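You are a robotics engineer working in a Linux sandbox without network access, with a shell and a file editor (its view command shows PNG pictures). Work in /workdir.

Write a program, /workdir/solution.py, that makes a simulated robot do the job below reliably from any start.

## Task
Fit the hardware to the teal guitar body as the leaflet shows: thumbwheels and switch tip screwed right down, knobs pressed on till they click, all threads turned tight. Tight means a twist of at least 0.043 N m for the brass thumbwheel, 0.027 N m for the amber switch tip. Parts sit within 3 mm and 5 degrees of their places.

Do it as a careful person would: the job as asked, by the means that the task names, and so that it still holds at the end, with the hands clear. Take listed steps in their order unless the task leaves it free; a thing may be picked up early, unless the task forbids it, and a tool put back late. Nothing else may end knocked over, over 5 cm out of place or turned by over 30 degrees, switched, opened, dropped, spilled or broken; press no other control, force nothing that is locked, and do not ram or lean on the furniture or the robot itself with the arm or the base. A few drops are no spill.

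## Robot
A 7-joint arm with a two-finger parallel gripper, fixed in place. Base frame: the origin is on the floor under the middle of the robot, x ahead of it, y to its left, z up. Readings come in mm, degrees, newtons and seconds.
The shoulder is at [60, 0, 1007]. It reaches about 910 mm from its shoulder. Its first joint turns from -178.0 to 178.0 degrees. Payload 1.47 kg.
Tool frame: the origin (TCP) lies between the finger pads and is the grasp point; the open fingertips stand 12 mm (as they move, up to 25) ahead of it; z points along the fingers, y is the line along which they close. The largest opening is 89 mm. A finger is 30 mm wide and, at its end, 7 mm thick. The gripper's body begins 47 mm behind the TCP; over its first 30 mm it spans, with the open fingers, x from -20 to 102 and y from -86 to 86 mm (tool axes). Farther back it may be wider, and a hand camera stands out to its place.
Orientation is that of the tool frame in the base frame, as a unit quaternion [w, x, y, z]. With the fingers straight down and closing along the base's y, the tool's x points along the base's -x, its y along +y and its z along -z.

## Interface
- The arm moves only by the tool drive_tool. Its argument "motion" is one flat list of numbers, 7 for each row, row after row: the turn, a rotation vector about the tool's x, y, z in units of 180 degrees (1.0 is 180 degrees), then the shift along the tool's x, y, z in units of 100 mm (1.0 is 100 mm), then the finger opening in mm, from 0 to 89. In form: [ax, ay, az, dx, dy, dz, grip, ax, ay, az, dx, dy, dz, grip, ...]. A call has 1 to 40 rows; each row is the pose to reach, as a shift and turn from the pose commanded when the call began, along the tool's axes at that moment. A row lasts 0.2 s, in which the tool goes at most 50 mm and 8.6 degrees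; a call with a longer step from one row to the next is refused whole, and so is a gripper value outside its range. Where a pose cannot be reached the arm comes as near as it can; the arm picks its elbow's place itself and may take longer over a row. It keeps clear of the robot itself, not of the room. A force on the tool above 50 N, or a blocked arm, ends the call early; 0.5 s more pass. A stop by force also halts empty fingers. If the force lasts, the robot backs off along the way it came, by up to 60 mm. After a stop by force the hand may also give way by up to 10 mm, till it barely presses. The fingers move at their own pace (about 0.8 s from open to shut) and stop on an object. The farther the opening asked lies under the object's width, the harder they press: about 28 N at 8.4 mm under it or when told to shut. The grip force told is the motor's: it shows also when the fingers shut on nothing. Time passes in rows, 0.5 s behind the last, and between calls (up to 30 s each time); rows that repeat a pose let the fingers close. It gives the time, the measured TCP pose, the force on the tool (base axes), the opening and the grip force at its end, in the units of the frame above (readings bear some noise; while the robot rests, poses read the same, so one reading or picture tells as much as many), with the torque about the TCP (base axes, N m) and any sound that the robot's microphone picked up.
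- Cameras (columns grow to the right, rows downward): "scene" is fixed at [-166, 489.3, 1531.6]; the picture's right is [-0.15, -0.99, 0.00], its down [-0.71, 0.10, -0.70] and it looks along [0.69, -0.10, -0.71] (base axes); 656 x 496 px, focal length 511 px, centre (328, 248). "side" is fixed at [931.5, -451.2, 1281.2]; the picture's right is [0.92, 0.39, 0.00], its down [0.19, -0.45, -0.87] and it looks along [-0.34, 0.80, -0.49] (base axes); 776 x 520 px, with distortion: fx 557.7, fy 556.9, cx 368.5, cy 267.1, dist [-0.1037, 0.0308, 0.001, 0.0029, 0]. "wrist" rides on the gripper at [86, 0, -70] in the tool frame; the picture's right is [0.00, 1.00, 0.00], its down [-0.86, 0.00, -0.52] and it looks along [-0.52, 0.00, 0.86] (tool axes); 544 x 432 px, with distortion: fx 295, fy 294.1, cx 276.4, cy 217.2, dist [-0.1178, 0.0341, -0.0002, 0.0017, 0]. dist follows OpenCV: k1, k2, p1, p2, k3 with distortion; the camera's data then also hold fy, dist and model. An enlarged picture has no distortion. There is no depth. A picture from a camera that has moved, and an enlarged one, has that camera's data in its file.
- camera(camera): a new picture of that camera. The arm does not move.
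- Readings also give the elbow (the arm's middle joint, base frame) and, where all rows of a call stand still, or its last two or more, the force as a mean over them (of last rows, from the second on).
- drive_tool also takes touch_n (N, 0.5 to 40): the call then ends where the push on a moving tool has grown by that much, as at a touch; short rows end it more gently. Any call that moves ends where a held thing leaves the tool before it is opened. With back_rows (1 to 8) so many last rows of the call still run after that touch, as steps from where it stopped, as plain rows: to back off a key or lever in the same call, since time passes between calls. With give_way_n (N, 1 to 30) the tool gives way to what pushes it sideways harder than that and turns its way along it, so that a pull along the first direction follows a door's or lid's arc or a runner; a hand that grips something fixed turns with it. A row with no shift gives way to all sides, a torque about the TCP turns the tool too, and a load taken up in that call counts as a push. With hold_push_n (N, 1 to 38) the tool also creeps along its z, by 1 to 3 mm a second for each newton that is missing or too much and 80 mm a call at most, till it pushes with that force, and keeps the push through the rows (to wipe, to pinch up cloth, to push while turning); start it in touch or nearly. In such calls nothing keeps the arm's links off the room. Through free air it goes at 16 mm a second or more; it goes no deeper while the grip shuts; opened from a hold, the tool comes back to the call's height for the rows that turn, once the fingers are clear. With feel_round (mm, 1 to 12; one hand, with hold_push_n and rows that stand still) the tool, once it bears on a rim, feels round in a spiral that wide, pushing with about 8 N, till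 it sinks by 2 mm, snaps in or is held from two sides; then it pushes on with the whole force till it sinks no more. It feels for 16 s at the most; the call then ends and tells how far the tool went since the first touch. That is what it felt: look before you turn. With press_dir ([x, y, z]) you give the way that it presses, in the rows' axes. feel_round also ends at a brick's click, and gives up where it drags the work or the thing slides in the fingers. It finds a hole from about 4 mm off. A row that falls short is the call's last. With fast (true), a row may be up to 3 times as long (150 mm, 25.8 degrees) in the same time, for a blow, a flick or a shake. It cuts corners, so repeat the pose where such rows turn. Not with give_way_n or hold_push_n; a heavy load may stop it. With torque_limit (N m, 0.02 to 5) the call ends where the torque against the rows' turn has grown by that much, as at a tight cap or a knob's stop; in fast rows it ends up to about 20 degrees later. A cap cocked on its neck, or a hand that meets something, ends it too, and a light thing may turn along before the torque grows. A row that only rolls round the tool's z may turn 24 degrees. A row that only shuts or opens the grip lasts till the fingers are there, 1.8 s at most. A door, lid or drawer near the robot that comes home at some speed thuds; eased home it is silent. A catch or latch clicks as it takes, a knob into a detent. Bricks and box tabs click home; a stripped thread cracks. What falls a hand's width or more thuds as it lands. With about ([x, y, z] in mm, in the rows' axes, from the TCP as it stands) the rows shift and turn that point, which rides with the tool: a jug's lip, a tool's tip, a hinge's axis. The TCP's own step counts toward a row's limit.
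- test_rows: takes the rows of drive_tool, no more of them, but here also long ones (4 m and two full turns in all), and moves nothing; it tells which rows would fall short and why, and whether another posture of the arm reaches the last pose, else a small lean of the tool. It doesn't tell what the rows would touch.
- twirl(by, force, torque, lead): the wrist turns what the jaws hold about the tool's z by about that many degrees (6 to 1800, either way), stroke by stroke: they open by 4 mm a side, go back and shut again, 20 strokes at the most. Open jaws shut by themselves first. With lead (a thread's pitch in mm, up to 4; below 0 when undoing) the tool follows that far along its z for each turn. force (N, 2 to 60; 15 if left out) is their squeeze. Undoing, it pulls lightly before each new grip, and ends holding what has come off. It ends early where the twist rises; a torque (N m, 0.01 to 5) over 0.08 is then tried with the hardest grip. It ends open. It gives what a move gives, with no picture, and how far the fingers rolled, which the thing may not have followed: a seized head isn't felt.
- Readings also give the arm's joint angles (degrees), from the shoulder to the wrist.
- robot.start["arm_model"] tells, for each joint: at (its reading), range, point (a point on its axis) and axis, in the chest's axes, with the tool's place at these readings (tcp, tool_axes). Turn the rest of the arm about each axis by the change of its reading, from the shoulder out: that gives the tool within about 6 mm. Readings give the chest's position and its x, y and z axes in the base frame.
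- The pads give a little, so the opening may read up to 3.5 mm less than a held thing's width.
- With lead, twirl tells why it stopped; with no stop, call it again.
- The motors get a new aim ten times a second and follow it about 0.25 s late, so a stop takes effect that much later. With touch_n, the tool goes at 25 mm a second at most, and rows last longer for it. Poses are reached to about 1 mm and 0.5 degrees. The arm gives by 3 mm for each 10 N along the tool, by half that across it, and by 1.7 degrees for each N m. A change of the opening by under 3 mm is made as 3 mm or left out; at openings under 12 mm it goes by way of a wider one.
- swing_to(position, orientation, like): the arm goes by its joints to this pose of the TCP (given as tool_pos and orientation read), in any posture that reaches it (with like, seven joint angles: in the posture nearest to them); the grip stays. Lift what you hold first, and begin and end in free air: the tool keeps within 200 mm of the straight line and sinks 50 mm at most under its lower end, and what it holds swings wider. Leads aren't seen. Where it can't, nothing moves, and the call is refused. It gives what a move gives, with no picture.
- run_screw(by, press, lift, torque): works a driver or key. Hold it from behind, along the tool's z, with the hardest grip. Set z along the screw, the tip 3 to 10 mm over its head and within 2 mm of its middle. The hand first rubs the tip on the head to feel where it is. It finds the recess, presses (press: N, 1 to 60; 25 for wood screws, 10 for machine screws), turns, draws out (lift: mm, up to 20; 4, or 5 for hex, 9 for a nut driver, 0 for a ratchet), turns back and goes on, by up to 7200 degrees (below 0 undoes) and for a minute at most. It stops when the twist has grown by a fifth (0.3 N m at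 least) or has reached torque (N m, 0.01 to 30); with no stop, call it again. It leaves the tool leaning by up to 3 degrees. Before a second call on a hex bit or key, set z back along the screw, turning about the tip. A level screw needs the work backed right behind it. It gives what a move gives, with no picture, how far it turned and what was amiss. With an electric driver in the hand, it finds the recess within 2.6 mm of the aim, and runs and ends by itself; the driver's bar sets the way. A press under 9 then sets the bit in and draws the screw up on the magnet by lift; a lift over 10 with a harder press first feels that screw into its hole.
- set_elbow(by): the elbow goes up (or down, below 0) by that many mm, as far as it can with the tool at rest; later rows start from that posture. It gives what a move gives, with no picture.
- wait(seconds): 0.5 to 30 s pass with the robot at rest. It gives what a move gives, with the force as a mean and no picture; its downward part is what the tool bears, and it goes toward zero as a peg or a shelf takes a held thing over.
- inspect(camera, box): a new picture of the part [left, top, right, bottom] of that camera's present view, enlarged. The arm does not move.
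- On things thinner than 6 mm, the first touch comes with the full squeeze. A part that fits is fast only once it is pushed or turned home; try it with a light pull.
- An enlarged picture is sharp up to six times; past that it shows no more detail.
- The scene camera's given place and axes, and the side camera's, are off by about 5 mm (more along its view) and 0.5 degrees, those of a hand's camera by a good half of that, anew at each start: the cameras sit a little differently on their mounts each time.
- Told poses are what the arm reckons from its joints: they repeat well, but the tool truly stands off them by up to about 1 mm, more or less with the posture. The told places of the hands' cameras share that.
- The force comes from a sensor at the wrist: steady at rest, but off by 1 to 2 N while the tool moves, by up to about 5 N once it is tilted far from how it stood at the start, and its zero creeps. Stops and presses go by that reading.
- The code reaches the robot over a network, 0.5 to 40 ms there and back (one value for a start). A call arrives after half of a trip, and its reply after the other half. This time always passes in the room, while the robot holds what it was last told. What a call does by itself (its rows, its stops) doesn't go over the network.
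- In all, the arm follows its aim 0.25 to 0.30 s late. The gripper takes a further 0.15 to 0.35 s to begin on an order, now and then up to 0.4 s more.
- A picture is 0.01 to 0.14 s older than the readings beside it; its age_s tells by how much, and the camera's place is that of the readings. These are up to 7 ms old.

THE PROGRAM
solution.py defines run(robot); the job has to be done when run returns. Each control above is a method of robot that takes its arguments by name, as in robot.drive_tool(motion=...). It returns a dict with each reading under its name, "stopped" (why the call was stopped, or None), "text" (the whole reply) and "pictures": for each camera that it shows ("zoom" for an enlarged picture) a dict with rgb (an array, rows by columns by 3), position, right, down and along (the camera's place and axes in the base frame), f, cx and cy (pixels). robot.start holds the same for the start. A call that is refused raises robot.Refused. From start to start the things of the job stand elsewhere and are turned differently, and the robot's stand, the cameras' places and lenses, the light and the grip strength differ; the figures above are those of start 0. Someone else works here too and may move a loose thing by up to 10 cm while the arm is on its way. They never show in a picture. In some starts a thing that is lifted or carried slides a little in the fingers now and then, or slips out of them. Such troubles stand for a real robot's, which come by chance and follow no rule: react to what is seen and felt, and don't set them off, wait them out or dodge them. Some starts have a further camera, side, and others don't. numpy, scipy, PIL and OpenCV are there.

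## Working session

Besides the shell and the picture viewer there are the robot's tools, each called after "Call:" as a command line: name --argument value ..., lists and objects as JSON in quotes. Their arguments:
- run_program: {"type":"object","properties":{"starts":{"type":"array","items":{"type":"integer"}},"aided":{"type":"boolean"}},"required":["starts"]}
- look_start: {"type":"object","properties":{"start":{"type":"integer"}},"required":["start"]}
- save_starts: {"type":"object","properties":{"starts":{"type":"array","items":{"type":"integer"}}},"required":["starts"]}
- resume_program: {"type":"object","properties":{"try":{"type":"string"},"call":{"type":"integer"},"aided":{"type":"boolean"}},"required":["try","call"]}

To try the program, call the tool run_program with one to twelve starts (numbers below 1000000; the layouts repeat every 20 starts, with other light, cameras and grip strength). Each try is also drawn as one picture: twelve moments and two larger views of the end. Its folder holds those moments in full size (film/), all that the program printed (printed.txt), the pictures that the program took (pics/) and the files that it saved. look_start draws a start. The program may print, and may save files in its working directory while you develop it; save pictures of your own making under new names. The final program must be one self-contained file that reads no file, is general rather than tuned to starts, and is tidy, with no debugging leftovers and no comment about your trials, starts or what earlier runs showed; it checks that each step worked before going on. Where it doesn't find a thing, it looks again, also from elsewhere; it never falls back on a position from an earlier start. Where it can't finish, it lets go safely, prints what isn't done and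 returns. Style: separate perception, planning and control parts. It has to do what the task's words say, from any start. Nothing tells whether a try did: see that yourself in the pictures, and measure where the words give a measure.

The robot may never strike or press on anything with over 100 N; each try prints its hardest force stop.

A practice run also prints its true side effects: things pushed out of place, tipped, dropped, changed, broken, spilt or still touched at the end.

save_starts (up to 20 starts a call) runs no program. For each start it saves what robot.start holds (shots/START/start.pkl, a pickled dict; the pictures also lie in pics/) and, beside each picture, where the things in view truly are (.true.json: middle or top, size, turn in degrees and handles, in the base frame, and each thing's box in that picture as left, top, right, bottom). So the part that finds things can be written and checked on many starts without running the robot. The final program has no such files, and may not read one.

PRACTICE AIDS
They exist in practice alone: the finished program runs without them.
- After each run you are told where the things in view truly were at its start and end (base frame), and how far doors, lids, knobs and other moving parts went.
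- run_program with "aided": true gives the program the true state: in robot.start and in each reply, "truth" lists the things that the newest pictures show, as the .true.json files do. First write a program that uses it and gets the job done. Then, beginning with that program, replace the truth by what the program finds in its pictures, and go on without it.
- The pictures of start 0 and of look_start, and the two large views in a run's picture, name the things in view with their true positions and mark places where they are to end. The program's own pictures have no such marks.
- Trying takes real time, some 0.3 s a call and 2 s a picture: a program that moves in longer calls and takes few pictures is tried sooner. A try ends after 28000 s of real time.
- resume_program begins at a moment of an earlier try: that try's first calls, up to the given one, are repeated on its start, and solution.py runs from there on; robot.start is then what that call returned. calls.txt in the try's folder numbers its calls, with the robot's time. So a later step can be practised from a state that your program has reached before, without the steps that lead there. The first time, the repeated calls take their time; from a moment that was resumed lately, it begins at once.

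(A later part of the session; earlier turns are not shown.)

```bash
cd /workdir && T=1 dev/L 021_start41 152 240 300
```

```text
[152] drive 3r g32.0 t285.6 p[430.1,0.7,807.8] F[0.0,-0.1,-1.2] T-0.01 w38.0/16.6 q[12,-2,-12,149,-1,33,-1] 
[T] 153 body 432,-13,773 y-88 t0 | pickup 432,1,783 y-88 t0 | ring 341,-308,752 y-81 t0 | pickup 535,-355,761 y-115 t0 | ring 324,-400,752 y-170 t0 | bridge 481,310,755 y-5 t0 | tailpi 527,306,754 y-5 t0 | plate 336,323,757 y-95 t0 | thumbw 467,54,789 y-146 t0 | knob 395,355,757 y-118 t0 | thumbw 39
[153] drive 2r g32.0 touch_n=5 t286.6 p[430.8,0.9,806.5] F[0.6,0.0,0.3] T0.0 w38.0/16.5 q[12,-1,-12,149,0,33,-1] 
[T] 154 body 432,-13,773 y-88 t0 | pickup 432,1,783 y-88 t0 | ring 341,-308,752 y-81 t0 | pickup 535,-355,761 y-115 t0 | ring 324,-400,752 y-170 t0 | bridge 481,310,755 y-5 t0 | tailpi 527,306,754 y-5 t0 | plate 336,323,757 y-95 t0 | thumbw 467,54,789 y-146 t0 | knob 395,355,757 y-118 t0 | thumbw 39
[154] wait t287.6 p[430.6,0.9,806.5] F[-0.1,0.3,2.3] T-0.02 w38.0/16.8 q[12,-1,-12,149,0,33,-1] 
left after feeling -1.63
[T] 155 body 432,-13,773 y-88 t0 | pickup 432,1,783 y-88 t0 | ring 341,-308,752 y-81 t0 | pickup 535,-355,761 y-115 t0 | ring 324,-400,752 y-170 t0 | bridge 481,310,755 y-5 t0 | tailpi 527,306,754 y-5 t0 | plate 336,323,757 y-95 t0 | thumbw 467,54,789 y-146 t0 | knob 395,355,757 y-118 t0 | thumbw 39
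[155] drive 3r g50.0 t289.2 p[430.4,0.7,805.3] F[0.3,-0.3,0.0] T0.0 w49.6/0.1 q[12,-1,-12,149,0,32,-1] 
[T] 156 body 432,-13,773 y-88 t0 | pickup 432,1,783 y-88 t0 | ring 341,-308,752 y-81 t0 | pickup 535,-355,761 y-115 t0 | ring 324,-400,752 y-170 t0 | bridge 481,310,755 y-5 t0 | tailpi 527,306,754 y-5 t0 | plate 336,323,757 y-95 t0 | thumbw 467,54,789 y-146 t0 | knob 395,355,757 y-118 t0 | thumbw 39
[156] drive 5r g50.0 t290.8 p[430.4,1.5,855.8] F[0.3,-0.3,0.0] T-0.01 w49.6/0.0 q[12,-9,-11,146,-3,42,1] 
[T] 157 body 432,-13,773 y-88 t0 | pickup 432,1,783 y-88 t0 | ring 341,-308,752 y-81 t0 | pickup 535,-355,761 y-115 t0 | ring 324,-400,752 y-170 t0 | bridge 481,310,755 y-5 t0 | tailpi 527,306,754 y-5 t0 | plate 336,323,757 y-95 t0 | thumbw 467,54,789 y-146 t0 | knob 395,355,757 y-118 t0 | thumbw 39
track [-0.02 -0.17 0.01 0. -0. -0.01] 0.95
check [ 0.38 -0.55 -1.46 0.77 0.4 -0.16] 0.88
STATE 3 call 157 cpu 24
===== gold pickup (85, 0)
[T] 158 [{'name': 'teal guitar body', 'centre': [432.0, -13.0, 773.0], 'size': [428.0, 325.0, 66.0], 'yaw': -88.0, 'tilt': 0, 'foot_top_z': [740.0, 806.0]}, {'name': 'black bridge pickup', 'centre': [432.0, 1.0, 783.0], 'size': [38.0, 70.0, 26.0], 'yaw': -88.0, 'tilt': 0, 'foot_top_z': [770.0, 796.0
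[158] drive 14r g89.0 t295.1 p[510.0,-334.9,881.2] F[0.1,-0.3,0.0] T0.01 w88.4/0.0 q[-14,12,-20,133,20,5,-16] 
[T] 159 [{'name': 'teal guitar body', 'centre': [432.0, -13.0, 773.0], 'size': [428.0, 325.0, 66.0], 'yaw': -88.0, 'tilt': 0, 'foot_top_z': [740.0, 806.0]}, {'name': 'black bridge pickup', 'centre': [432.0, 1.0, 783.0], 'size': [38.0, 70.0, 26.0], 'yaw': -88.0, 'tilt': 0, 'foot_top_z': [770.0, 796.0
examine pickug(359.8,93.3,-20.8 t0 s0.82) pickug(359.3,93.0,-20.9 t0 s0.81)
[T] 160 [{'name': 'teal guitar body', 'centre': [432.0, -13.0, 773.0], 'size': [428.0, 325.0, 66.0], 'yaw': -88.0, 'tilt': 0, 'foot_top_z': [740.0, 806.0]}, {'name': 'black bridge pickup', 'centre': [432.0, 1.0, 783.0], 'size': [38.0, 70.0, 26.0], 'yaw': -88.0, 'tilt': 0, 'foot_top_z': [770.0, 796.0
plan w38 f15.0 c0.7 o50/50 p0/0 r-11/-14 at [ 534.62 -355.03 786.78]
[T] 161 [{'name': 'teal guitar body', 'centre': [432.0, -13.0, 773.0], 'size': [428.0, 325.0, 66.0], 'yaw': -88.0, 'tilt': 0, 'foot_top_z': [740.0, 806.0]}, {'name': 'black bridge pickup', 'centre': [432.0, 1.0, 783.0], 'size': [38.0, 70.0, 26.0], 'yaw': -88.0, 'tilt': 0, 'foot_top_z': [770.0, 796.0
[161] drive 9r g50.0 t298.5 p[534.9,-354.3,838.1] F[0.3,0.0,-0.1] T-0.01 w49.6/0.1 q[-20,33,-20,96,14,54,-20] 
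[T] 162 [{'name': 'teal guitar body', 'centre': [432.0, -13.0, 773.0], 'size': [428.0, 325.0, 66.0], 'yaw': -88.0, 'tilt': 0, 'foot_top_z': [740.0, 806.0]}, {'name': 'black bridge pickup', 'centre': [432.0, 1.0, 783.0], 'size': [38.0, 70.0, 26.0], 'yaw': -88.0, 'tilt': 0, 'foot_top_z': [770.0, 796.0
measured None
!!! Trying again: the gold pickup is no longer where it was. @ 162
===== gold pickup (85, 0)
[T] 163 [{'name': 'teal guitar body', 'centre': [432.0, -13.0, 773.0], 'size': [428.0, 325.0, 66.0], 'yaw': -88.0, 'tilt': 0, 'foot_top_z': [740.0, 806.0]}, {'name': 'black bridge pickup', 'centre': [432.0, 1.0, 783.0], 'size': [38.0, 70.0, 26.0], 'yaw': -88.0, 'tilt': 0, 'foot_top_z': [770.0, 796.0
[163] drive 3r g50.0 t300.1 p[534.8,-354.3,838.1] F[0.2,-0.1,0.0] T-0.01 w49.6/0.0 q[-20,33,-20,96,14,54,-20] 
[T] 164 [{'name': 'teal guitar body', 'centre': [432.0, -13.0, 773.0], 'size': [428.0, 325.0, 66.0], 'yaw': -88.0, 'tilt': 0, 'foot_top_z': [740.0, 806.0]}, {'name': 'black bridge pickup', 'centre': [432.0, 1.0, 783.0], 'size': [38.0, 70.0, 26.0], 'yaw': -88.0, 'tilt': 0, 'foot_top_z': [770.0, 796.0
[164] drive 5r g50.0 t301.6 p[535.5,-354.6,887.7] F[0.0,-0.2,-0.1] T-0.01 w49.6/0.1 q[-20,29,-21,93,12,60,-19] 
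[T] 165 [{'name': 'teal guitar body', 'centre': [432.0, -13.0, 773.0], 'size': [428.0, 325.0, 66.0], 'yaw': -88.0, 'tilt': 0, 'foot_top_z': [740.0, 806.0]}, {'name': 'black bridge pickup', 'centre': [432.0, 1.0, 783.0], 'size': [38.0, 70.0, 26.0], 'yaw': -88.0, 'tilt': 0, 'foot_top_z': [770.0, 796.0
[165] drive 9r g89.0 t304.7 p[534.6,-352.8,924.4] F[0.2,-0.2,0.0] T0.01 w88.4/0.1 q[-27,16,-14,110,24,41,-55] 
[T] 166 [{'name': 'teal guitar body', 'centre': [432.0, -13.0, 773.0], 'size': [428.0, 325.0, 66.0], 'yaw': -88.0, 'tilt': 0, 'foot_top_z': [740.0, 806.0]}, {'name': 'black bridge pickup', 'centre': [432.0, 1.0, 783.0], 'size': [38.0, 70.0, 26.0], 'yaw': -88.0, 'tilt': 0, 'foot_top_z': [770.0, 796.0
round [ 534.9 -354.3 760.71] ring(306.6,-99.3,-30.3 t0 s0.79) ring(398.0,-119.0,-30.2 t0 s0.85) tip(343.4,-130.5,-27.6 t90 s0.64) bridg(-306.9,58.9,-26.9 t0 s0.69) tailp(-301.9,104.9,-27.5 t0 s0.71) knob(-317.7,-32.3,-24.3 t0 s0.79) knob(-353.9,-26.2,-24.3 t0 s0.88) tip(-244.0,-29.9,-27.8 t91 s0.87)
[T] 167 [{'name': 'teal guitar body', 'centre': [432.0, -13.0, 773.0], 'size': [428.0, 325.0, 66.0], 'yaw': -88.0, 'tilt': 0, 'foot_top_z': [740.0, 806.0]}, {'name': 'black bridge pickup', 'centre': [432.0, 1.0, 783.0], 'size': [38.0, 70.0, 26.0], 'yaw': -88.0, 'tilt': 0, 'foot_top_z': [770.0, 796.0
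[167] drive 4r g89.0 t306.3 p[525.7,-353.6,885.1] F[0.2,-0.2,0.0] T0.0 w88.4/0.1 q[-28,18,-12,113,28,36,-59] 
[T] 168 [{'name': 'teal guitar body', 'centre': [432.0, -13.0, 773.0], 'size': [428.0, 325.0, 66.0], 'yaw': -88.0, 'tilt': 0, 'foot_top_z': [740.0, 806.0]}, {'name': 'black bridge pickup', 'centre': [432.0, 1.0, 783.0], 'size': [38.0, 70.0, 26.0], 'yaw': -88.0, 'tilt': 0, 'foot_top_z': [770.0, 796.0
examine pickug(359.3,93.0,-20.9 t0 s0.81) pickug(359.5,93.2,-20.8 t0 s0.77)
[T] 169 [{'name': 'teal guitar body', 'centre': [432.0, -13.0, 773.0], 'size': [428.0, 325.0, 66.0], 'yaw': -88.0, 'tilt': 0, 'foot_top_z': [740.0, 806.0]}, {'name': 'black bridge pickup', 'centre': [432.0, 1.0, 783.0], 'size': [38.0, 70.0, 26.0], 'yaw': -88.0, 'tilt': 0, 'foot_top_z': [770.0, 796.0
plan w38 f15.0 c0.7 o50/50 p0/0 r-11/-14 at [ 534.89 -355.2 786.83]
[T] 170 [{'name': 'teal guitar body', 'centre': [432.0, -13.0, 773.0], 'size': [428.0, 325.0, 66.0], 'yaw': -88.0, 'tilt': 0, 'foot_top_z': [740.0, 806.0]}, {'name': 'black bridge pickup', 'centre': [432.0, 1.0, 783.0], 'size': [38.0, 70.0, 26.0], 'yaw': -88.0, 'tilt': 0, 'foot_top_z': [770.0, 796.0
[170] drive 9r g50.0 t309.6 p[535.5,-355.3,837.9] F[0.2,-0.1,0.0] T0.0 w49.6/0.1 q[-19,33,-21,95,14,54,-21] 
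[T] 171 [{'name': 'teal guitar body', 'centre': [432.0, -13.0, 773.0], 'size': [428.0, 325.0, 66.0], 'yaw': -88.0, 'tilt': 0, 'foot_top_z': [740.0, 806.0]}, {'name': 'black bridge pickup', 'centre': [432.0, 1.0, 783.0], 'size': [38.0, 70.0, 26.0], 'yaw': -88.0, 'tilt': 0, 'foot_top_z': [770.0, 796.0
measured None
!!! Trying again: the gold pickup is no longer where it was. @ 171
===== gold pickup (85, 0)
[T] 172 [{'name': 'teal guitar body', 'centre': [432.0, -13.0, 773.0], 'size': [428.0, 325.0, 66.0], 'yaw': -88.0, 'tilt': 0, 'foot_top_z': [740.0, 806.0]}, {'name': 'black bridge pickup', 'centre': [432.0, 1.0, 783.0], 'size': [38.0, 70.0, 26.0], 'yaw': -88.0, 'tilt': 0, 'foot_top_z': [770.0, 796.0
[172] drive 3r g50.0 t311.1 p[535.4,-355.2,837.9] F[0.2,-0.1,0.1] T0.0 w49.6/0.1 q[-19,33,-21,96,14,54,-21] 
[T] 173 [{'name': 'teal guitar body', 'centre': [432.0, -13.0, 773.0], 'size': [428.0, 325.0, 66.0], 'yaw': -88.0, 'tilt': 0, 'foot_top_z': [740.0, 806.0]}, {'name': 'black bridge pickup', 'centre': [432.0, 1.0, 783.0], 'size': [38.0, 70.0, 26.0], 'yaw': -88.0, 'tilt': 0, 'foot_top_z': [770.0, 796.0
[173] drive 5r g50.0 t312.6 p[535.8,-354.7,887.4] F[0.1,-0.3,0.0] T-0.01 w49.6/0.0 q[-19,30,-22,93,12,60,-19] 
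[T] 174 [{'name': 'teal guitar body', 'centre': [432.0, -13.0, 773.0], 'size': [428.0, 325.0, 66.0], 'yaw': -88.0, 'tilt': 0, 'foot_top_z': [740.0, 806.0]}, {'name': 'black bridge pickup', 'centre': [432.0, 1.0, 783.0], 'size': [38.0, 70.0, 26.0], 'yaw': -88.0, 'tilt': 0, 'foot_top_z': [770.0, 796.0
[174] drive 14r g89.0 t316.7 p[518.8,-300.1,913.4] F[0.1,-0.3,0.0] T0.0 w88.4/0.0 q[38,15,-69,131,-44,19,84] 
[T] 175 [{'name': 'teal guitar body', 'centre': [432.0, -13.0, 773.0], 'size': [428.0, 325.0, 66.0], 'yaw': -88.0, 'tilt': 0, 'foot_top_z': [740.0, 806.0]}, {'name': 'black bridge pickup', 'centre': [432.0, 1.0, 783.0], 'size': [38.0, 70.0, 26.0], 'yaw': -88.0, 'tilt': 0, 'foot_top_z': [770.0, 796.0
round [ 535.5 -355.3 760.71] ring(306.6,-99.3,-30.3 t0 s0.79) ring(398.0,-119.0,-30.2 t0 s0.85) tip(343.4,-130.5,-27.6 t90 s0.64) bridg(-306.9,58.9,-26.9 t0 s0.69) tailp(-301.9,104.9,-27.5 t0 s0.71) knob(-317.7,-32.3,-24.3 t0 s0.79) knob(-353.9,-26.2,-24.3 t0 s0.88) tip(-244.0,-29.9,-27.8 t91 s0.87)
[T] 176 [{'name': 'teal guitar body', 'centre': [432.0, -13.0, 773.0], 'size': [428.0, 325.0, 66.0], 'yaw': -88.0, 'tilt': 0, 'foot_top_z': [740.0, 806.0]}, {'name': 'black bridge pickup', 'centre': [432.0, 1.0, 783.0], 'size': [38.0, 70.0, 26.0], 'yaw': -88.0, 'tilt': 0, 'foot_top_z': [770.0, 796.0
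[176] drive 4r g89.0 t318.3 p[520.6,-306.1,874.4] F[0.0,-0.2,0.0] T0.01 w88.4/0.1 q[31,23,-64,131,-40,11,85] 
[T] 177 [{'name': 'teal guitar body', 'centre': [432.0, -13.0, 773.0], 'size': [428.0, 325.0, 66.0], 'yaw': -88.0, 'tilt': 0, 'foot_top_z': [740.0, 806.0]}, {'name': 'black bridge pickup', 'centre': [432.0, 1.0, 783.0], 'size': [38.0, 70.0, 26.0], 'yaw': -88.0, 'tilt': 0, 'foot_top_z': [770.0, 796.0
examine pickug(359.5,93.2,-20.8 t0 s0.77) pickug(359.0,93.0,-20.8 t0 s0.72)
[T] 178 [{'name': 'teal guitar body', 'centre': [432.0, -13.0, 773.0], 'size': [428.0, 325.0, 66.0], 'yaw': -88.0, 'tilt': 0, 'foot_top_z': [740.0, 806.0]}, {'name': 'black bridge pickup', 'centre': [432.0, 1.0, 783.0], 'size': [38.0, 70.0, 26.0], 'yaw': -88.0, 'tilt': 0, 'foot_top_z': [770.0, 796.0
plan w38 f15.0 c0.7 o50/50 p-0/0 r-11/-14 at [ 534.62 -354.65 786.84]
[T] 179 [{'name': 'teal guitar body', 'centre': [432.0, -13.0, 773.0], 'size': [428.0, 325.0, 66.0], 'yaw': -88.0, 'tilt': 0, 'foot_top_z': [740.0, 806.0]}, {'name': 'black bridge pickup', 'centre': [432.0, 1.0, 783.0], 'size': [38.0, 70.0, 26.0], 'yaw': -88.0, 'tilt': 0, 'foot_top_z': [770.0, 796.0
[179] drive 14r g50.0 t322.6 p[535.1,-354.7,837.7] F[0.1,0.1,0.0] T-0.01 w49.6/0.1 q[-31,32,-6,96,4,53,-14] 
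[T] 180 [{'name': 'teal guitar body', 'centre': [432.0, -13.0, 773.0], 'size': [428.0, 325.0, 66.0], 'yaw': -88.0, 'tilt': 0, 'foot_top_z': [740.0, 806.0]}, {'name': 'black bridge pickup', 'centre': [432.0, 1.0, 783.0], 'size': [38.0, 70.0, 26.0], 'yaw': -88.0, 'tilt': 0, 'foot_top_z': [770.0, 796.0
measured pickug(358.8,92.5,-22.0 t0 s0.83)
plan w38 f15.0 c0.7 o50/50 p-0/0 r-11/-14 at [ 534.09 -354.46 785.66]
[T] 181 [{'name': 'teal guitar body', 'centre': [432.0, -13.0, 773.0], 'size': [428.0, 325.0, 66.0], 'yaw': -88.0, 'tilt': 0, 'foot_top_z': [740.0, 806.0]}, {'name': 'black bridge pickup', 'centre': [432.0, 1.0, 783.0], 'size': [38.0, 70.0, 26.0], 'yaw': -88.0, 'tilt': 0, 'foot_top_z': [770.0, 796.0
[181] drive 4r g50.0 t324.4 p[534.3,-354.0,836.4] F[0.0,0.0,0.0] T-0.01 w49.6/0.1 q[-31,32,-6,96,4,53,-14] 
[T] 182 [{'name': 'teal guitar body', 'centre': [432.0, -13.0, 773.0], 'size': [428.0, 325.0, 66.0], 'yaw': -88.0, 'tilt': 0, 'foot_top_z': [740.0, 806.0]}, {'name': 'black bridge pickup', 'centre': [432.0, 1.0, 783.0], 'size': [38.0, 70.0, 26.0], 'yaw': -88.0, 'tilt': 0, 'foot_top_z': [770.0, 796.0
[182] drive 14r g50.0 touch_n=4 t327.8 p[535.2,-354.1,786.6] F[0.1,-0.1,0.2] T-0.01 w49.6/0.2 q[-32,36,-6,97,5,47,-14] 
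[T] 183 [{'name': 'teal guitar body', 'centre': [432.0, -13.0, 773.0], 'size': [428.0, 325.0, 66.0], 'yaw': -88.0, 'tilt': 0, 'foot_top_z': [740.0, 806.0]}, {'name': 'black bridge pickup', 'centre': [432.0, 1.0, 783.0], 'size': [38.0, 70.0, 26.0], 'yaw': -88.0, 'tilt': 0, 'foot_top_z': [770.0, 796.0
[183] drive 3r g32.0 t330.2 p[535.2,-354.2,786.8] F[0.3,-0.2,0.2] T-0.01 w38.0/16.6 q[-32,36,-6,98,5,47,-14] 
[T] 184 [{'name': 'teal guitar body', 'centre': [432.0, -13.0, 773.0], 'size': [428.0, 325.0, 66.0], 'yaw': -88.0, 'tilt': 0, 'foot_top_z': [740.0, 806.0]}, {'name': 'black bridge pickup', 'centre': [432.0, 1.0, 783.0], 'size': [38.0, 70.0, 26.0], 'yaw': -88.0, 'tilt': 0, 'foot_top_z': [770.0, 796.0
[184] drive 3r g32.0 t331.4 p[534.8,-354.0,801.0] F[-0.1,-0.2,-1.4] T-0.01 w38.0/16.3 q[-32,35,-6,97,4,48,-14] 
[T] 185 body 432,-13,773 y-88 t0 | pickup 432,1,783 y-88 t0 | ring 341,-308,752 y-81 t0 | pickup 422,-84,827 y-88 t0 | ring 324,-400,752 y-170 t0 | bridge 481,310,755 y-5 t0 | tailpi 527,306,754 y-5 t0 | plate 336,323,757 y-95 t0 | thumbw 467,54,789 y-146 t0 | knob 395,355,757 y-118 t0 | thumbw 393,
[185] drive 13r g32.0 t334.6 p[421.3,-84.0,853.0] F[0.0,-0.1,-1.2] T-0.01 w38.0/16.5 q[-16,-8,3,147,1,42,-16] 
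[T] 186 body 432,-13,773 y-88 t0 | pickup 432,1,783 y-88 t0 | ring 341,-308,752 y-81 t0 | pickup 422,-84,827 y-88 t0 | ring 324,-400,752 y-170 t0 | bridge 481,310,755 y-5 t0 | tailpi 527,306,754 y-5 t0 | plate 336,323,757 y-95 t0 | thumbw 467,54,789 y-146 t0 | knob 395,355,757 y-118 t0 | thumbw 393,
held [-0.47 0.13 0.16 0.27 -0.06 -0.18] 0.89 [-0.43 0.17 0.28 0.22 -0.15 -0.19] 0.92
[T] 187 body 432,-13,773 y-88 t0 | pickup 432,1,783 y-88 t0 | ring 341,-308,752 y-81 t0 | pickup 422,-84,827 y-88 t0 | ring 324,-400,752 y-170 t0 | bridge 481,310,755 y-5 t0 | tailpi 527,306,754 y-5 t0 | plate 336,323,757 y-95 t0 | thumbw 467,54,789 y-146 t0 | knob 395,355,757 y-118 t0 | thumbw 393,
track [ 0.09 0.32 -0.03 0. 0. -0.08] 0.72
seat [-0.05 -0.13 0.01 0. -0. 0.04] 0.75
[T] 188 body 432,-13,773 y-88 t0 | pickup 432,1,783 y-88 t0 | ring 341,-308,752 y-81 t0 | pickup 435,-83,799 y-88 t0 | ring 324,-400,752 y-170 t0 | bridge 481,310,755 y-5 t0 | tailpi 527,306,754 y-5 t0 | plate 336,323,757 y-95 t0 | thumbw 467,54,789 y-146 t0 | knob 395,355,757 y-118 t0 | thumbw 393,
[188] drive 6r g32.0 t336.7 p[434.8,-82.7,825.2] F[0.0,-0.1,-1.1] T-0.01 w38.0/16.5 q[-16,-2,4,146,0,36,-14] 
< truncated lines 84-124 >
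...8 t0 | ring 341,-308,752 y-81 t0 | pickup 435,-83,783 y-88 t0 | ring 324,-400,752 y-170 t0 | bridge 481,310,755 y-5 t0 | tailpi 527,306,754 y-5 t0 | plate 336,323,757 y-95 t0 | thumbw 467,54,789 y-146 t0 | knob 395,355,757 y-118 t0 | thumbw 393,
[206] drive 12r g89.0 t362.6 p[307.3,-372.9,870.7] F[0.0,-0.1,0.1] T0.0 w88.4/0.0 q[-43,-6,-18,156,-23,-2,18] 
[T] 207 body 432,-13,773 y-88 t0 | pickup 432,1,783 y-88 t0 | ring 341,-308,752 y-81 t0 | pickup 435,-83,783 y-88 t0 | ring 324,-400,752 y-170 t0 | bridge 481,310,755 y-5 t0 | tailpi 527,306,754 y-5 t0 | plate 336,323,757 y-95 t0 | thumbw 467,54,789 y-146 t0 | knob 395,355,757 y-118 t0 | thumbw 393,
examine ring(398.1,-121.2,-30.1 t0 s0.85) ring(396.8,-121.6,-30.2 t0 s0.83)
[T] 208 body 432,-13,773 y-88 t0 | pickup 432,1,783 y-88 t0 | ring 341,-308,752 y-81 t0 | pickup 435,-83,783 y-88 t0 | ring 324,-400,752 y-170 t0 | bridge 481,310,755 y-5 t0 | tailpi 527,306,754 y-5 t0 | plate 336,323,757 y-95 t0 | thumbw 467,54,789 y-146 t0 | knob 395,355,757 y-118 t0 | thumbw 393,
plan w47 f1.5 c1.4 o59/59 p0/0 r24/-2 at [ 323.54 -398.79 772.36]
[T] 209 body 432,-13,773 y-88 t0 | pickup 432,1,783 y-88 t0 | ring 341,-308,752 y-81 t0 | pickup 435,-83,783 y-88 t0 | ring 324,-400,752 y-170 t0 | bridge 481,310,755 y-5 t0 | tailpi 527,306,754 y-5 t0 | plate 336,323,757 y-95 t0 | thumbw 467,54,789 y-146 t0 | knob 395,355,757 y-118 t0 | thumbw 393,
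[209] drive 10r g59.0 t366.3 p[324.4,-399.0,821.9] F[-0.1,-0.3,0.2] T-0.01 w58.4/0.0 q[-40,14,-17,126,6,41,19] 
[T] 210 body 432,-13,773 y-88 t0 | pickup 432,1,783 y-88 t0 | ring 341,-308,752 y-81 t0 | pickup 435,-83,783 y-88 t0 | ring 324,-400,752 y-170 t0 | bridge 481,310,755 y-5 t0 | tailpi 527,306,754 y-5 t0 | plate 336,323,757 y-95 t0 | thumbw 467,54,789 y-146 t0 | knob 395,355,757 y-118 t0 | thumbw 393,
measured ring(396.3,-121.4,-30.1 t0 s0.91)
plan w47 f1.5 c1.4 o59/59 p0/0 r24/-2 at [ 323.66 -398.23 772.49]
[T] 211 body 432,-13,773 y-88 t0 | pickup 432,1,783 y-88 t0 | ring 341,-308,752 y-81 t0 | pickup 435,-83,783 y-88 t0 | ring 324,-400,752 y-170 t0 | bridge 481,310,755 y-5 t0 | tailpi 527,306,754 y-5 t0 | plate 336,323,757 y-95 t0 | thumbw 467,54,789 y-146 t0 | knob 395,355,757 y-118 t0 | thumbw 393,
[211] drive 4r g59.0 t367.9 p[324.4,-399.0,821.9] F[-0.1,0.0,0.1] T-0.01 w58.4/0.0 q[-40,14,-17,126,6,41,19] 
[T] 212 body 432,-13,773 y-88 t0 | pickup 432,1,783 y-88 t0 | ring 341,-308,752 y-81 t0 | pickup 435,-83,783 y-88 t0 | ring 324,-400,752 y-170 t0 | bridge 481,310,755 y-5 t0 | tailpi 527,306,754 y-5 t0 | plate 336,323,757 y-95 t0 | thumbw 467,54,789 y-146 t0 | knob 395,355,757 y-118 t0 | thumbw 393,
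[212] drive 14r g59.0 touch_n=4 t371.3 p[324.2,-398.3,771.6] F[-0.1,-0.2,0.1] T-0.02 w58.4/0.0 q[-41,21,-15,127,10,33,16] 
[T] 213 body 432,-13,773 y-88 t0 | pickup 432,1,783 y-88 t0 | ring 341,-308,752 y-81 t0 | pickup 435,-83,783 y-88 t0 | ring 325,-400,752 y-170 t0 | bridge 481,310,755 y-5 t0 | tailpi 527,306,754 y-5 t0 | plate 336,323,757 y-95 t0 | thumbw 467,54,789 y-146 t0 | knob 395,355,757 y-118 t0 | thumbw 393,
[213] drive 3r g41.0 t373.4 p[324.3,-398.3,771.8] F[-0.1,-0.1,0.2] T-0.01 w46.8/16.4 q[-41,21,-15,127,10,33,16] 
[T] 214 body 432,-13,773 y-88 t0 | pickup 432,1,783 y-88 t0 | ring 341,-308,752 y-81 t0 | pickup 435,-83,783 y-88 t0 | ring 324,-399,766 y-170 t0 | bridge 481,310,755 y-5 t0 | tailpi 527,306,754 y-5 t0 | plate 336,323,757 y-95 t0 | thumbw 467,54,789 y-146 t0 | knob 395,355,757 y-118 t0 | thumbw 393,
[214] drive 3r g41.0 t374.6 p[323.8,-398.4,785.9] F[0.0,-0.3,-0.2] T-0.02 w46.8/16.7 q[-41,19,-16,127,9,35,17] 
[T] 215 body 432,-13,773 y-88 t0 | pickup 432,1,783 y-89 t0 | ring 341,-308,752 y-81 t0 | pickup 435,-83,783 y-88 t0 | ring 418,-3,798 y-89 t16 | bridge 481,310,755 y-5 t0 | tailpi 527,306,754 y-5 t0 | plate 336,323,757 y-95 t0 | thumbw 467,54,789 y-146 t0 | knob 395,355,757 y-118 t0 | thumbw 393,52
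[215] drive 17r g41.0 t378.5 p[419.8,1.6,838.8] F[0.1,0.0,0.4] T-0.01 w40.4/0.0 q[-9,-8,9,150,2,39,-4] ['stopped in row 17: the held thing left the tool']
!!! Trying again: the part slipped out of the fingers. @ 215
===== pickup ring (0, 0)
[T] 216 body 432,-13,773 y-88 t0 | pickup 432,1,783 y-89 t0 | ring 341,-308,752 y-81 t0 | pickup 435,-83,783 y-88 t0 | ring 418,-3,798 y-89 t16 | bridge 481,310,755 y-5 t0 | tailpi 527,306,754 y-5 t0 | plate 336,323,757 y-95 t0 | thumbw 467,54,789 y-146 t0 | knob 395,355,757 y-118 t0 | thumbw 393,52
[216] drive 3r g59.0 t380.3 p[419.9,1.5,838.5] F[0.0,-0.1,0.0] T-0.01 w59.2/0.0 q[-9,-8,9,150,2,39,-4] 
[T] 217 body 432,-13,773 y-88 t0 | pickup 432,1,783 y-89 t0 | ring 341,-308,752 y-81 t0 | pickup 435,-83,783 y-88 t0 | ring 418,-3,798 y-89 t16 | bridge 481,310,755 y-5 t0 | tailpi 527,306,754 y-5 t0 | plate 336,323,757 y-95 t0 | thumbw 467,54,789 y-146 t0 | knob 395,355,757 y-118 t0 | thumbw 393,52
[217] drive 5r g59.0 t381.9 p[420.0,1.3,889.1] F[-0.1,-0.2,-0.1] T-0.01 w59.2/0.0 q[-8,-15,8,146,3,49,-4] 
[T] 218 body 432,-13,773 y-88 t0 | pickup 432,1,783 y-89 t0 | ring 341,-308,752 y-81 t0 | pickup 435,-83,783 y-88 t0 | ring 418,-3,798 y-89 t16 | bridge 481,310,755 y-5 t0 | tailpi 527,306,754 y-5 t0 | plate 336,323,757 y-95 t0 | thumbw 467,54,789 y-146 t0 | knob 395,355,757 y-118 t0 | thumbw 393,52
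[218] drive 10r g89.0 t385.0 p[415.8,-8.4,855.6] F[-0.2,0.0,0.0] T-0.02 w88.8/0.0 q[7,-20,-13,162,22,23,-60] 
[T] 219 body 432,-13,773 y-88 t0 | pickup 432,1,783 y-89 t0 | ring 341,-308,752 y-81 t0 | pickup 435,-83,783 y-88 t0 | ring 418,-3,798 y-89 t16 | bridge 481,310,755 y-5 t0 | tailpi 527,306,754 y-5 t0 | plate 336,323,757 y-95 t0 | thumbw 467,54,789 y-146 t0 | knob 395,355,757 y-118 t0 | thumbw 393,52
track [ 1.16 0.6 -0.08 0. -0. -0. ] 0.72
check [ 1.29 -0.25 4.27 -0.28 0.99 0.66] 0.23
[T] 220 body 432,-13,773 y-88 t0 | pickup 432,1,783 y-89 t0 | ring 341,-308,752 y-81 t0 | pickup 435,-83,783 y-88 t0 | ring 418,-3,798 y-89 t16 | bridge 481,310,755 y-5 t0 | tailpi 527,306,754 y-5 t0 | plate 336,323,757 y-95 t0 | thumbw 467,54,789 y-146 t0 | knob 395,355,757 y-118 t0 | thumbw 393,52
[220] drive 5r g89.0 t386.9 p[417.9,1.7,923.6] F[-0.2,-0.1,-0.1] T-0.02 w88.8/0.1 q[2,-30,-8,157,15,38,-51] 
[T] 221 body 432,-13,773 y-88 t0 | pickup 432,1,783 y-89 t0 | ring 341,-308,752 y-81 t0 | pickup 435,-83,783 y-88 t0 | ring 418,-3,798 y-89 t16 | bridge 481,310,755 y-5 t0 | tailpi 527,306,754 y-5 t0 | plate 336,323,757 y-95 t0 | thumbw 467,54,789 y-146 t0 | knob 395,355,757 y-118 t0 | thumbw 393,52
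round [419.8 1.6 760.68] ring(305.7,-101.8,-30.2 t0 s0.79) bridg(-307.2,58.8,-26.8 t0 s0.69) tailp(-302.0,104.8,-27.4 t0 s0.71) knob(-318.4,-32.3,-24.2 t0 s0.79) knob(-354.6,-26.0,-24.2 t0 s0.88) tip(-244.7,-30.2,-27.7 t91 s0.87) plate(-324.5,-85.7,-24.3 t0 s0.79)
[T] 222 body 432,-13,773 y-88 t0 | pickup 432,1,783 y-89 t0 | ring 341,-308,752 y-81 t0 | pickup 435,-83,783 y-88 t0 | ring 418,-3,798 y-89 t16 | bridge 481,310,755 y-5 t0 | tailpi 527,306,754 y-5 t0 | plate 336,323,757 y-95 t0 | thumbw 467,54,789 y-146 t0 | knob 395,355,757 y-118 t0 | thumbw 393,52
[222] drive 12r g89.0 t390.5 p[331.8,-305.7,875.4] F[-0.2,-0.2,0.0] T0.0 w88.8/0.0 q[-21,-14,-31,152,13,25,-51] 
[T] 223 body 432,-13,773 y-88 t0 | pickup 432,1,783 y-89 t0 | ring 341,-308,752 y-81 t0 | pickup 435,-83,783 y-88 t0 | ring 418,-3,798 y-89 t16 | bridge 481,310,755 y-5 t0 | tailpi 527,306,754 y-5 t0 | plate 336,323,757 y-95 t0 | thumbw 467,54,789 y-146 t0 | knob 395,355,757 y-118 t0 | thumbw 393,52
examine ring(305.7,-101.8,-30.2 t0 s0.79) ring(305.1,-102.3,-30.2 t0 s0.99)
[T] 224 body 432,-13,773 y-88 t0 | pickup 432,1,783 y-89 t0 | ring 341,-308,752 y-81 t0 | pickup 435,-83,783 y-88 t0 | ring 418,-3,798 y-89 t16 | bridge 481,310,755 y-5 t0 | tailpi 527,306,754 y-5 t0 | plate 336,323,757 y-95 t0 | thumbw 467,54,789 y-146 t0 | knob 395,355,757 y-118 t0 | thumbw 393,52
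plan w47 f1.5 c1.6 o59/59 p0/0 r-56/-2 at [ 340.27 -307.59 772.23]
[T] 225 body 432,-13,773 y-88 t0 | pickup 432,1,783 y-89 t0 | ring 341,-308,752 y-81 t0 | pickup 435,-83,783 y-88 t0 | ring 418,-3,798 y-89 t16 | bridge 481,310,755 y-5 t0 | tailpi 527,306,754 y-5 t0 | plate 336,323,757 y-95 t0 | thumbw 467,54,789 y-146 t0 | knob 395,355,757 y-118 t0 | thumbw 393,52
[225] drive 9r g59.0 t394.1 p[340.6,-308.2,822.2] F[-0.3,-0.1,0.1] T-0.01 w58.8/0.0 q[-18,4,-30,139,4,37,-59] 
[T] 226 body 432,-13,773 y-88 t0 | pickup 432,1,783 y-89 t0 | ring 341,-308,752 y-81 t0 | pickup 435,-83,783 y-88 t0 | ring 418,-3,798 y-89 t16 | bridge 481,310,755 y-5 t0 | tailpi 527,306,754 y-5 t0 | plate 336,323,757 y-95 t0 | thumbw 467,54,789 y-146 t0 | knob 395,355,757 y-118 t0 | thumbw 393,52
measured ring(305.5,-102.1,-30.0 t0 s0.99)
plan w47 f1.5 c1.5 o59/59 p0/0 r-56/-2 at [ 340.45 -307.97 772.44]
[T] 227 body 432,-13,773 y-88 t0 | pickup 432,1,783 y-89 t0 | ring 341,-308,752 y-81 t0 | pickup 435,-83,783 y-88 t0 | ring 418,-3,798 y-89 t16 | bridge 481,310,755 y-5 t0 | tailpi 527,306,754 y-5 t0 | plate 336,323,757 y-95 t0 | thumbw 467,54,789 y-146 t0 | knob 395,355,757 y-118 t0 | thumbw 393,52
[227] drive 4r g59.0 t395.7 p[340.5,-308.2,822.2] F[-0.2,0.0,0.0] T-0.01 w58.8/0.1 q[-18,4,-30,139,4,37,-59] 
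[T] 228 body 432,-13,773 y-88 t0 | pickup 432,1,783 y-89 t0 | ring 341,-308,752 y-81 t0 | pickup 435,-83,783 y-88 t0 | ring 418,-3,798 y-89 t16 | bridge 481,310,755 y-5 t0 | tailpi 527,306,754 y-5 t0 | plate 336,323,757 y-95 t0 | thumbw 467,54,789 y-146 t0 | knob 395,355,757 y-118 t0 | thumbw 393,52
[228] drive 14r g59.0 touch_n=4 t399.1 p[340.4,-308.2,772.7] F[-0.1,-0.2,0.2] T-0.01 w58.8/0.0 q[-20,13,-27,140,12,29,-65] 
[T] 229 body 432,-13,773 y-88 t0 | pickup 432,1,783 y-89 t0 | ring 341,-308,752 y-82 t0 | pickup 435,-83,783 y-88 t0 | ring 418,-3,798 y-89 t16 | bridge 481,310,755 y-5 t0 | tailpi 527,306,754 y-5 t0 | plate 336,323,757 y-95 t0 | thumbw 467,54,789 y-146 t0 | knob 395,355,757 y-118 t0 | thumbw 393,52
[229] drive 3r g41.0 t401.2 p[340.4,-308.2,772.6] F[0.0,-0.2,0.4] T-0.01 w46.8/16.4 q[-20,13,-27,140,12,29,-65] 
[T] 230 body 432,-13,773 y-88 t0 | pickup 432,1,783 y-89 t0 | ring 341,-308,752 y-81 t0 | pickup 435,-83,783 y-88 t0 | ring 418,-3,798 y-89 t16 | bridge 481,310,755 y-5 t0 | tailpi 527,306,754 y-5 t0 | plate 336,323,757 y-95 t0 | thumbw 467,54,789 y-146 t0 | knob 395,355,757 y-118 t0 | thumbw 393,52
[230] drive 3r g41.0 t402.4 p[340.2,-307.7,786.7] F[-0.2,-0.1,0.0] T-0.02 w46.4/0.0 q[-19,10,-28,140,9,31,-63] 
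!!! Trying again: the part slipped out of the fingers. @ 230
===== pickup ring (0, 0)
[T] 231 body 432,-13,773 y-88 t0 | pickup 432,1,783 y-89 t0 | ring 341,-308,752 y-81 t0 | pickup 435,-83,783 y-88 t0 | ring 418,-3,798 y-89 t16 | bridge 481,310,755 y-5 t0 | tailpi 527,306,754 y-5 t0 | plate 336,323,757 y-95 t0 | thumbw 467,54,789 y-146 t0 | knob 395,355,757 y-118 t0 | thumbw 393,52
[231] drive 3r g59.0 t404.2 p[340.3,-307.7,786.5] F[-0.1,-0.1,0.0] T-0.02 w59.2/0.1 q[-19,10,-28,140,9,31,-63] 
[T] 232 body 432,-13,773 y-88 t0 | pickup 432,1,783 y-89 t0 | ring 341,-308,752 y-81 t0 | pickup 435,-83,783 y-88 t0 | ring 418,-3,798 y-89 t16 | bridge 481,310,755 y-5 t0 | tailpi 527,306,754 y-5 t0 | plate 336,323,757 y-95 t0 | thumbw 467,54,789 y-146 t0 | knob 395,355,757 y-118 t0 | thumbw 393,52
[232] drive 5r g59.0 t405.8 p[340.5,-308.4,836.6] F[-0.1,-0.1,0.0] T-0.02 w59.2/0.0 q[-18,2,-30,138,2,39,-58] 
[T] 233 body 432,-13,773 y-88 t0 | pickup 432,1,783 y-89 t0 | ring 341,-308,752 y-81 t0 | pickup 435,-83,783 y-88 t0 | ring 418,-3,798 y-89 t16 | bridge 481,310,755 y-5 t0 | tailpi 527,306,754 y-5 t0 | plate 336,323,757 y-95 t0 | thumbw 467,54,789 y-146 t0 | knob 395,355,757 y-118 t0 | thumbw 393,52
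[233] drive 20r g89.0 t411.1 p[333.4,-251.3,913.5] F[0.0,-0.3,0.0] T0.0 w88.8/0.1 q[-70,-36,40,165,-24,19,74] 
[T] 234 body 432,-13,773 y-88 t0 | pickup 432,1,783 y-89 t0 | ring 341,-308,752 y-81 t0 | pickup 435,-83,783 y-88 t0 | ring 418,-3,798 y-89 t16 | bridge 481,310,755 y-5 t0 | tailpi 527,306,754 y-5 t0 | plate 336,323,757 y-95 t0 | thumbw 467,54,789 y-146 t0 | knob 395,355,757 y-118 t0 | thumbw 393,52
round [ 340.2 -307.7 760.59] bridg(-307.2,58.8,-26.8 t0 s0.69) tailp(-302.0,104.8,-27.4 t0 s0.71) knob(-318.4,-32.3,-24.2 t0 s0.79) knob(-354.6,-26.0,-24.2 t0 s0.88) tip(-244.7,-30.2,-27.7 t91 s0.87) plate(-324.5,-85.7,-24.3 t0 s0.79) ring(304.8,-102.5,-30.1 t0 s0.80)
[T] 235 body 432,-13,773 y-88 t0 | pickup 432,1,783 y-89 t0 | ring 341,-308,752 y-81 t0 | pickup 435,-83,783 y-88 t0 | ring 418,-3,798 y-89 t16 | bridge 481,310,755 y-5 t0 | tailpi 527,306,754 y-5 t0 | plate 336,323,757 y-95 t0 | thumbw 467,54,789 y-146 t0 | knob 395,355,757 y-118 t0 | thumbw 393,52
[235] drive 5r g89.0 t413.1 p[334.0,-256.8,864.4] F[-0.1,-0.2,0.1] T0.01 w88.8/0.0 q[-89,-32,58,166,-32,7,84] 
[T] 236 body 432,-13,773 y-88 t0 | pickup 432,1,783 y-89 t0 | ring 341,-308,752 y-81 t0 | pickup 435,-83,783 y-88 t0 | ring 418,-3,798 y-89 t16 | bridge 481,310,755 y-5 t0 | tailpi 527,306,754 y-5 t0 | plate 336,323,757 y-95 t0 | thumbw 467,54,789 y-146 t0 | knob 395,355,757 y-118 t0 | thumbw 393,52
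examine ring(304.8,-102.5,-30.1 t0 s0.80) ring(304.7,-102.3,-30.2 t0 s0.94)
[T] 237 body 432,-13,773 y-88 t0 | pickup 432,1,783 y-89 t0 | ring 341,-308,752 y-81 t0 | pickup 435,-83,783 y-88 t0 | ring 418,-3,798 y-89 t16 | bridge 481,310,755 y-5 t0 | tailpi 527,306,754 y-5 t0 | plate 336,323,757 y-95 t0 | thumbw 467,54,789 y-146 t0 | knob 395,355,757 y-118 t0 | thumbw 393,52
plan w47 f1.5 c1.6 o59/59 p-0/0 r-56/-2 at [ 340.3 -307.18 772.23]
[T] 238 body 432,-13,773 y-88 t0 | pickup 432,1,783 y-89 t0 | ring 341,-308,752 y-81 t0 | pickup 435,-83,783 y-88 t0 | ring 418,-3,798 y-89 t16 | bridge 481,310,755 y-5 t0 | tailpi 527,306,754 y-5 t0 | plate 336,323,757 y-95 t0 | thumbw 467,54,789 y-146 t0 | knob 395,355,757 y-118 t0 | thumbw 393,52
[238] drive 20r g59.0 t418.8 p[339.9,-307.7,822.3] F[0.1,0.0,0.1] T-0.01 w58.8/0.2 q[-8,5,-39,139,5,37,-60] 
[T] 239 body 432,-13,773 y-88 t0 | pickup 432,1,783 y-89 t0 | ring 341,-308,752 y-81 t0 | pickup 435,-83,783 y-88 t0 | ring 418,-3,798 y-89 t16 | bridge 481,310,755 y-5 t0 | tailpi 527,306,754 y-5 t0 | plate 336,323,757 y-95 t0 | thumbw 467,54,789 y-146 t0 | knob 395,355,757 y-118 t0 | thumbw 393,52
measured ring(305.7,-102.4,-29.8 t0 s0.97)
plan w47 f1.5 c1.4 o59/59 p0/0 r-56/-2 at [ 340.18 -308.25 772.62]
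[T] 240 body 432,-13,773 y-88 t0 | pickup 432,1,783 y-89 t0 | ring 341,-308,752 y-81 t0 | pickup 435,-83,783 y-88 t0 | ring 418,-3,798 y-89 t16 | bridge 481,310,755 y-5 t0 | tailpi 527,306,754 y-5 t0 | plate 336,323,757 y-95 t0 | thumbw 467,54,789 y-146 t0 | knob 395,355,757 y-118 t0 | thumbw 393,52
[240] drive 4r g59.0 t420.5 p[340.0,-308.6,823.1] F[0.1,-0.1,0.0] T-0.01 w58.8/0.0 q[-9,5,-39,139,5,37,-60] 
[T] 241 body 432,-13,773 y-88 t0 | pickup 432,1,783 y-89 t0 | ring 341,-308,752 y-81 t0 | pickup 435,-83,783 y-88 t0 | ring 418,-3,798 y-89 t16 | bridge 481,310,755 y-5 t0 | tailpi 527,306,754 y-5 t0 | plate 336,323,757 y-95 t0 | thumbw 467,54,789 y-146 t0 | knob 395,355,757 y-118 t0 | thumbw 393,52
```

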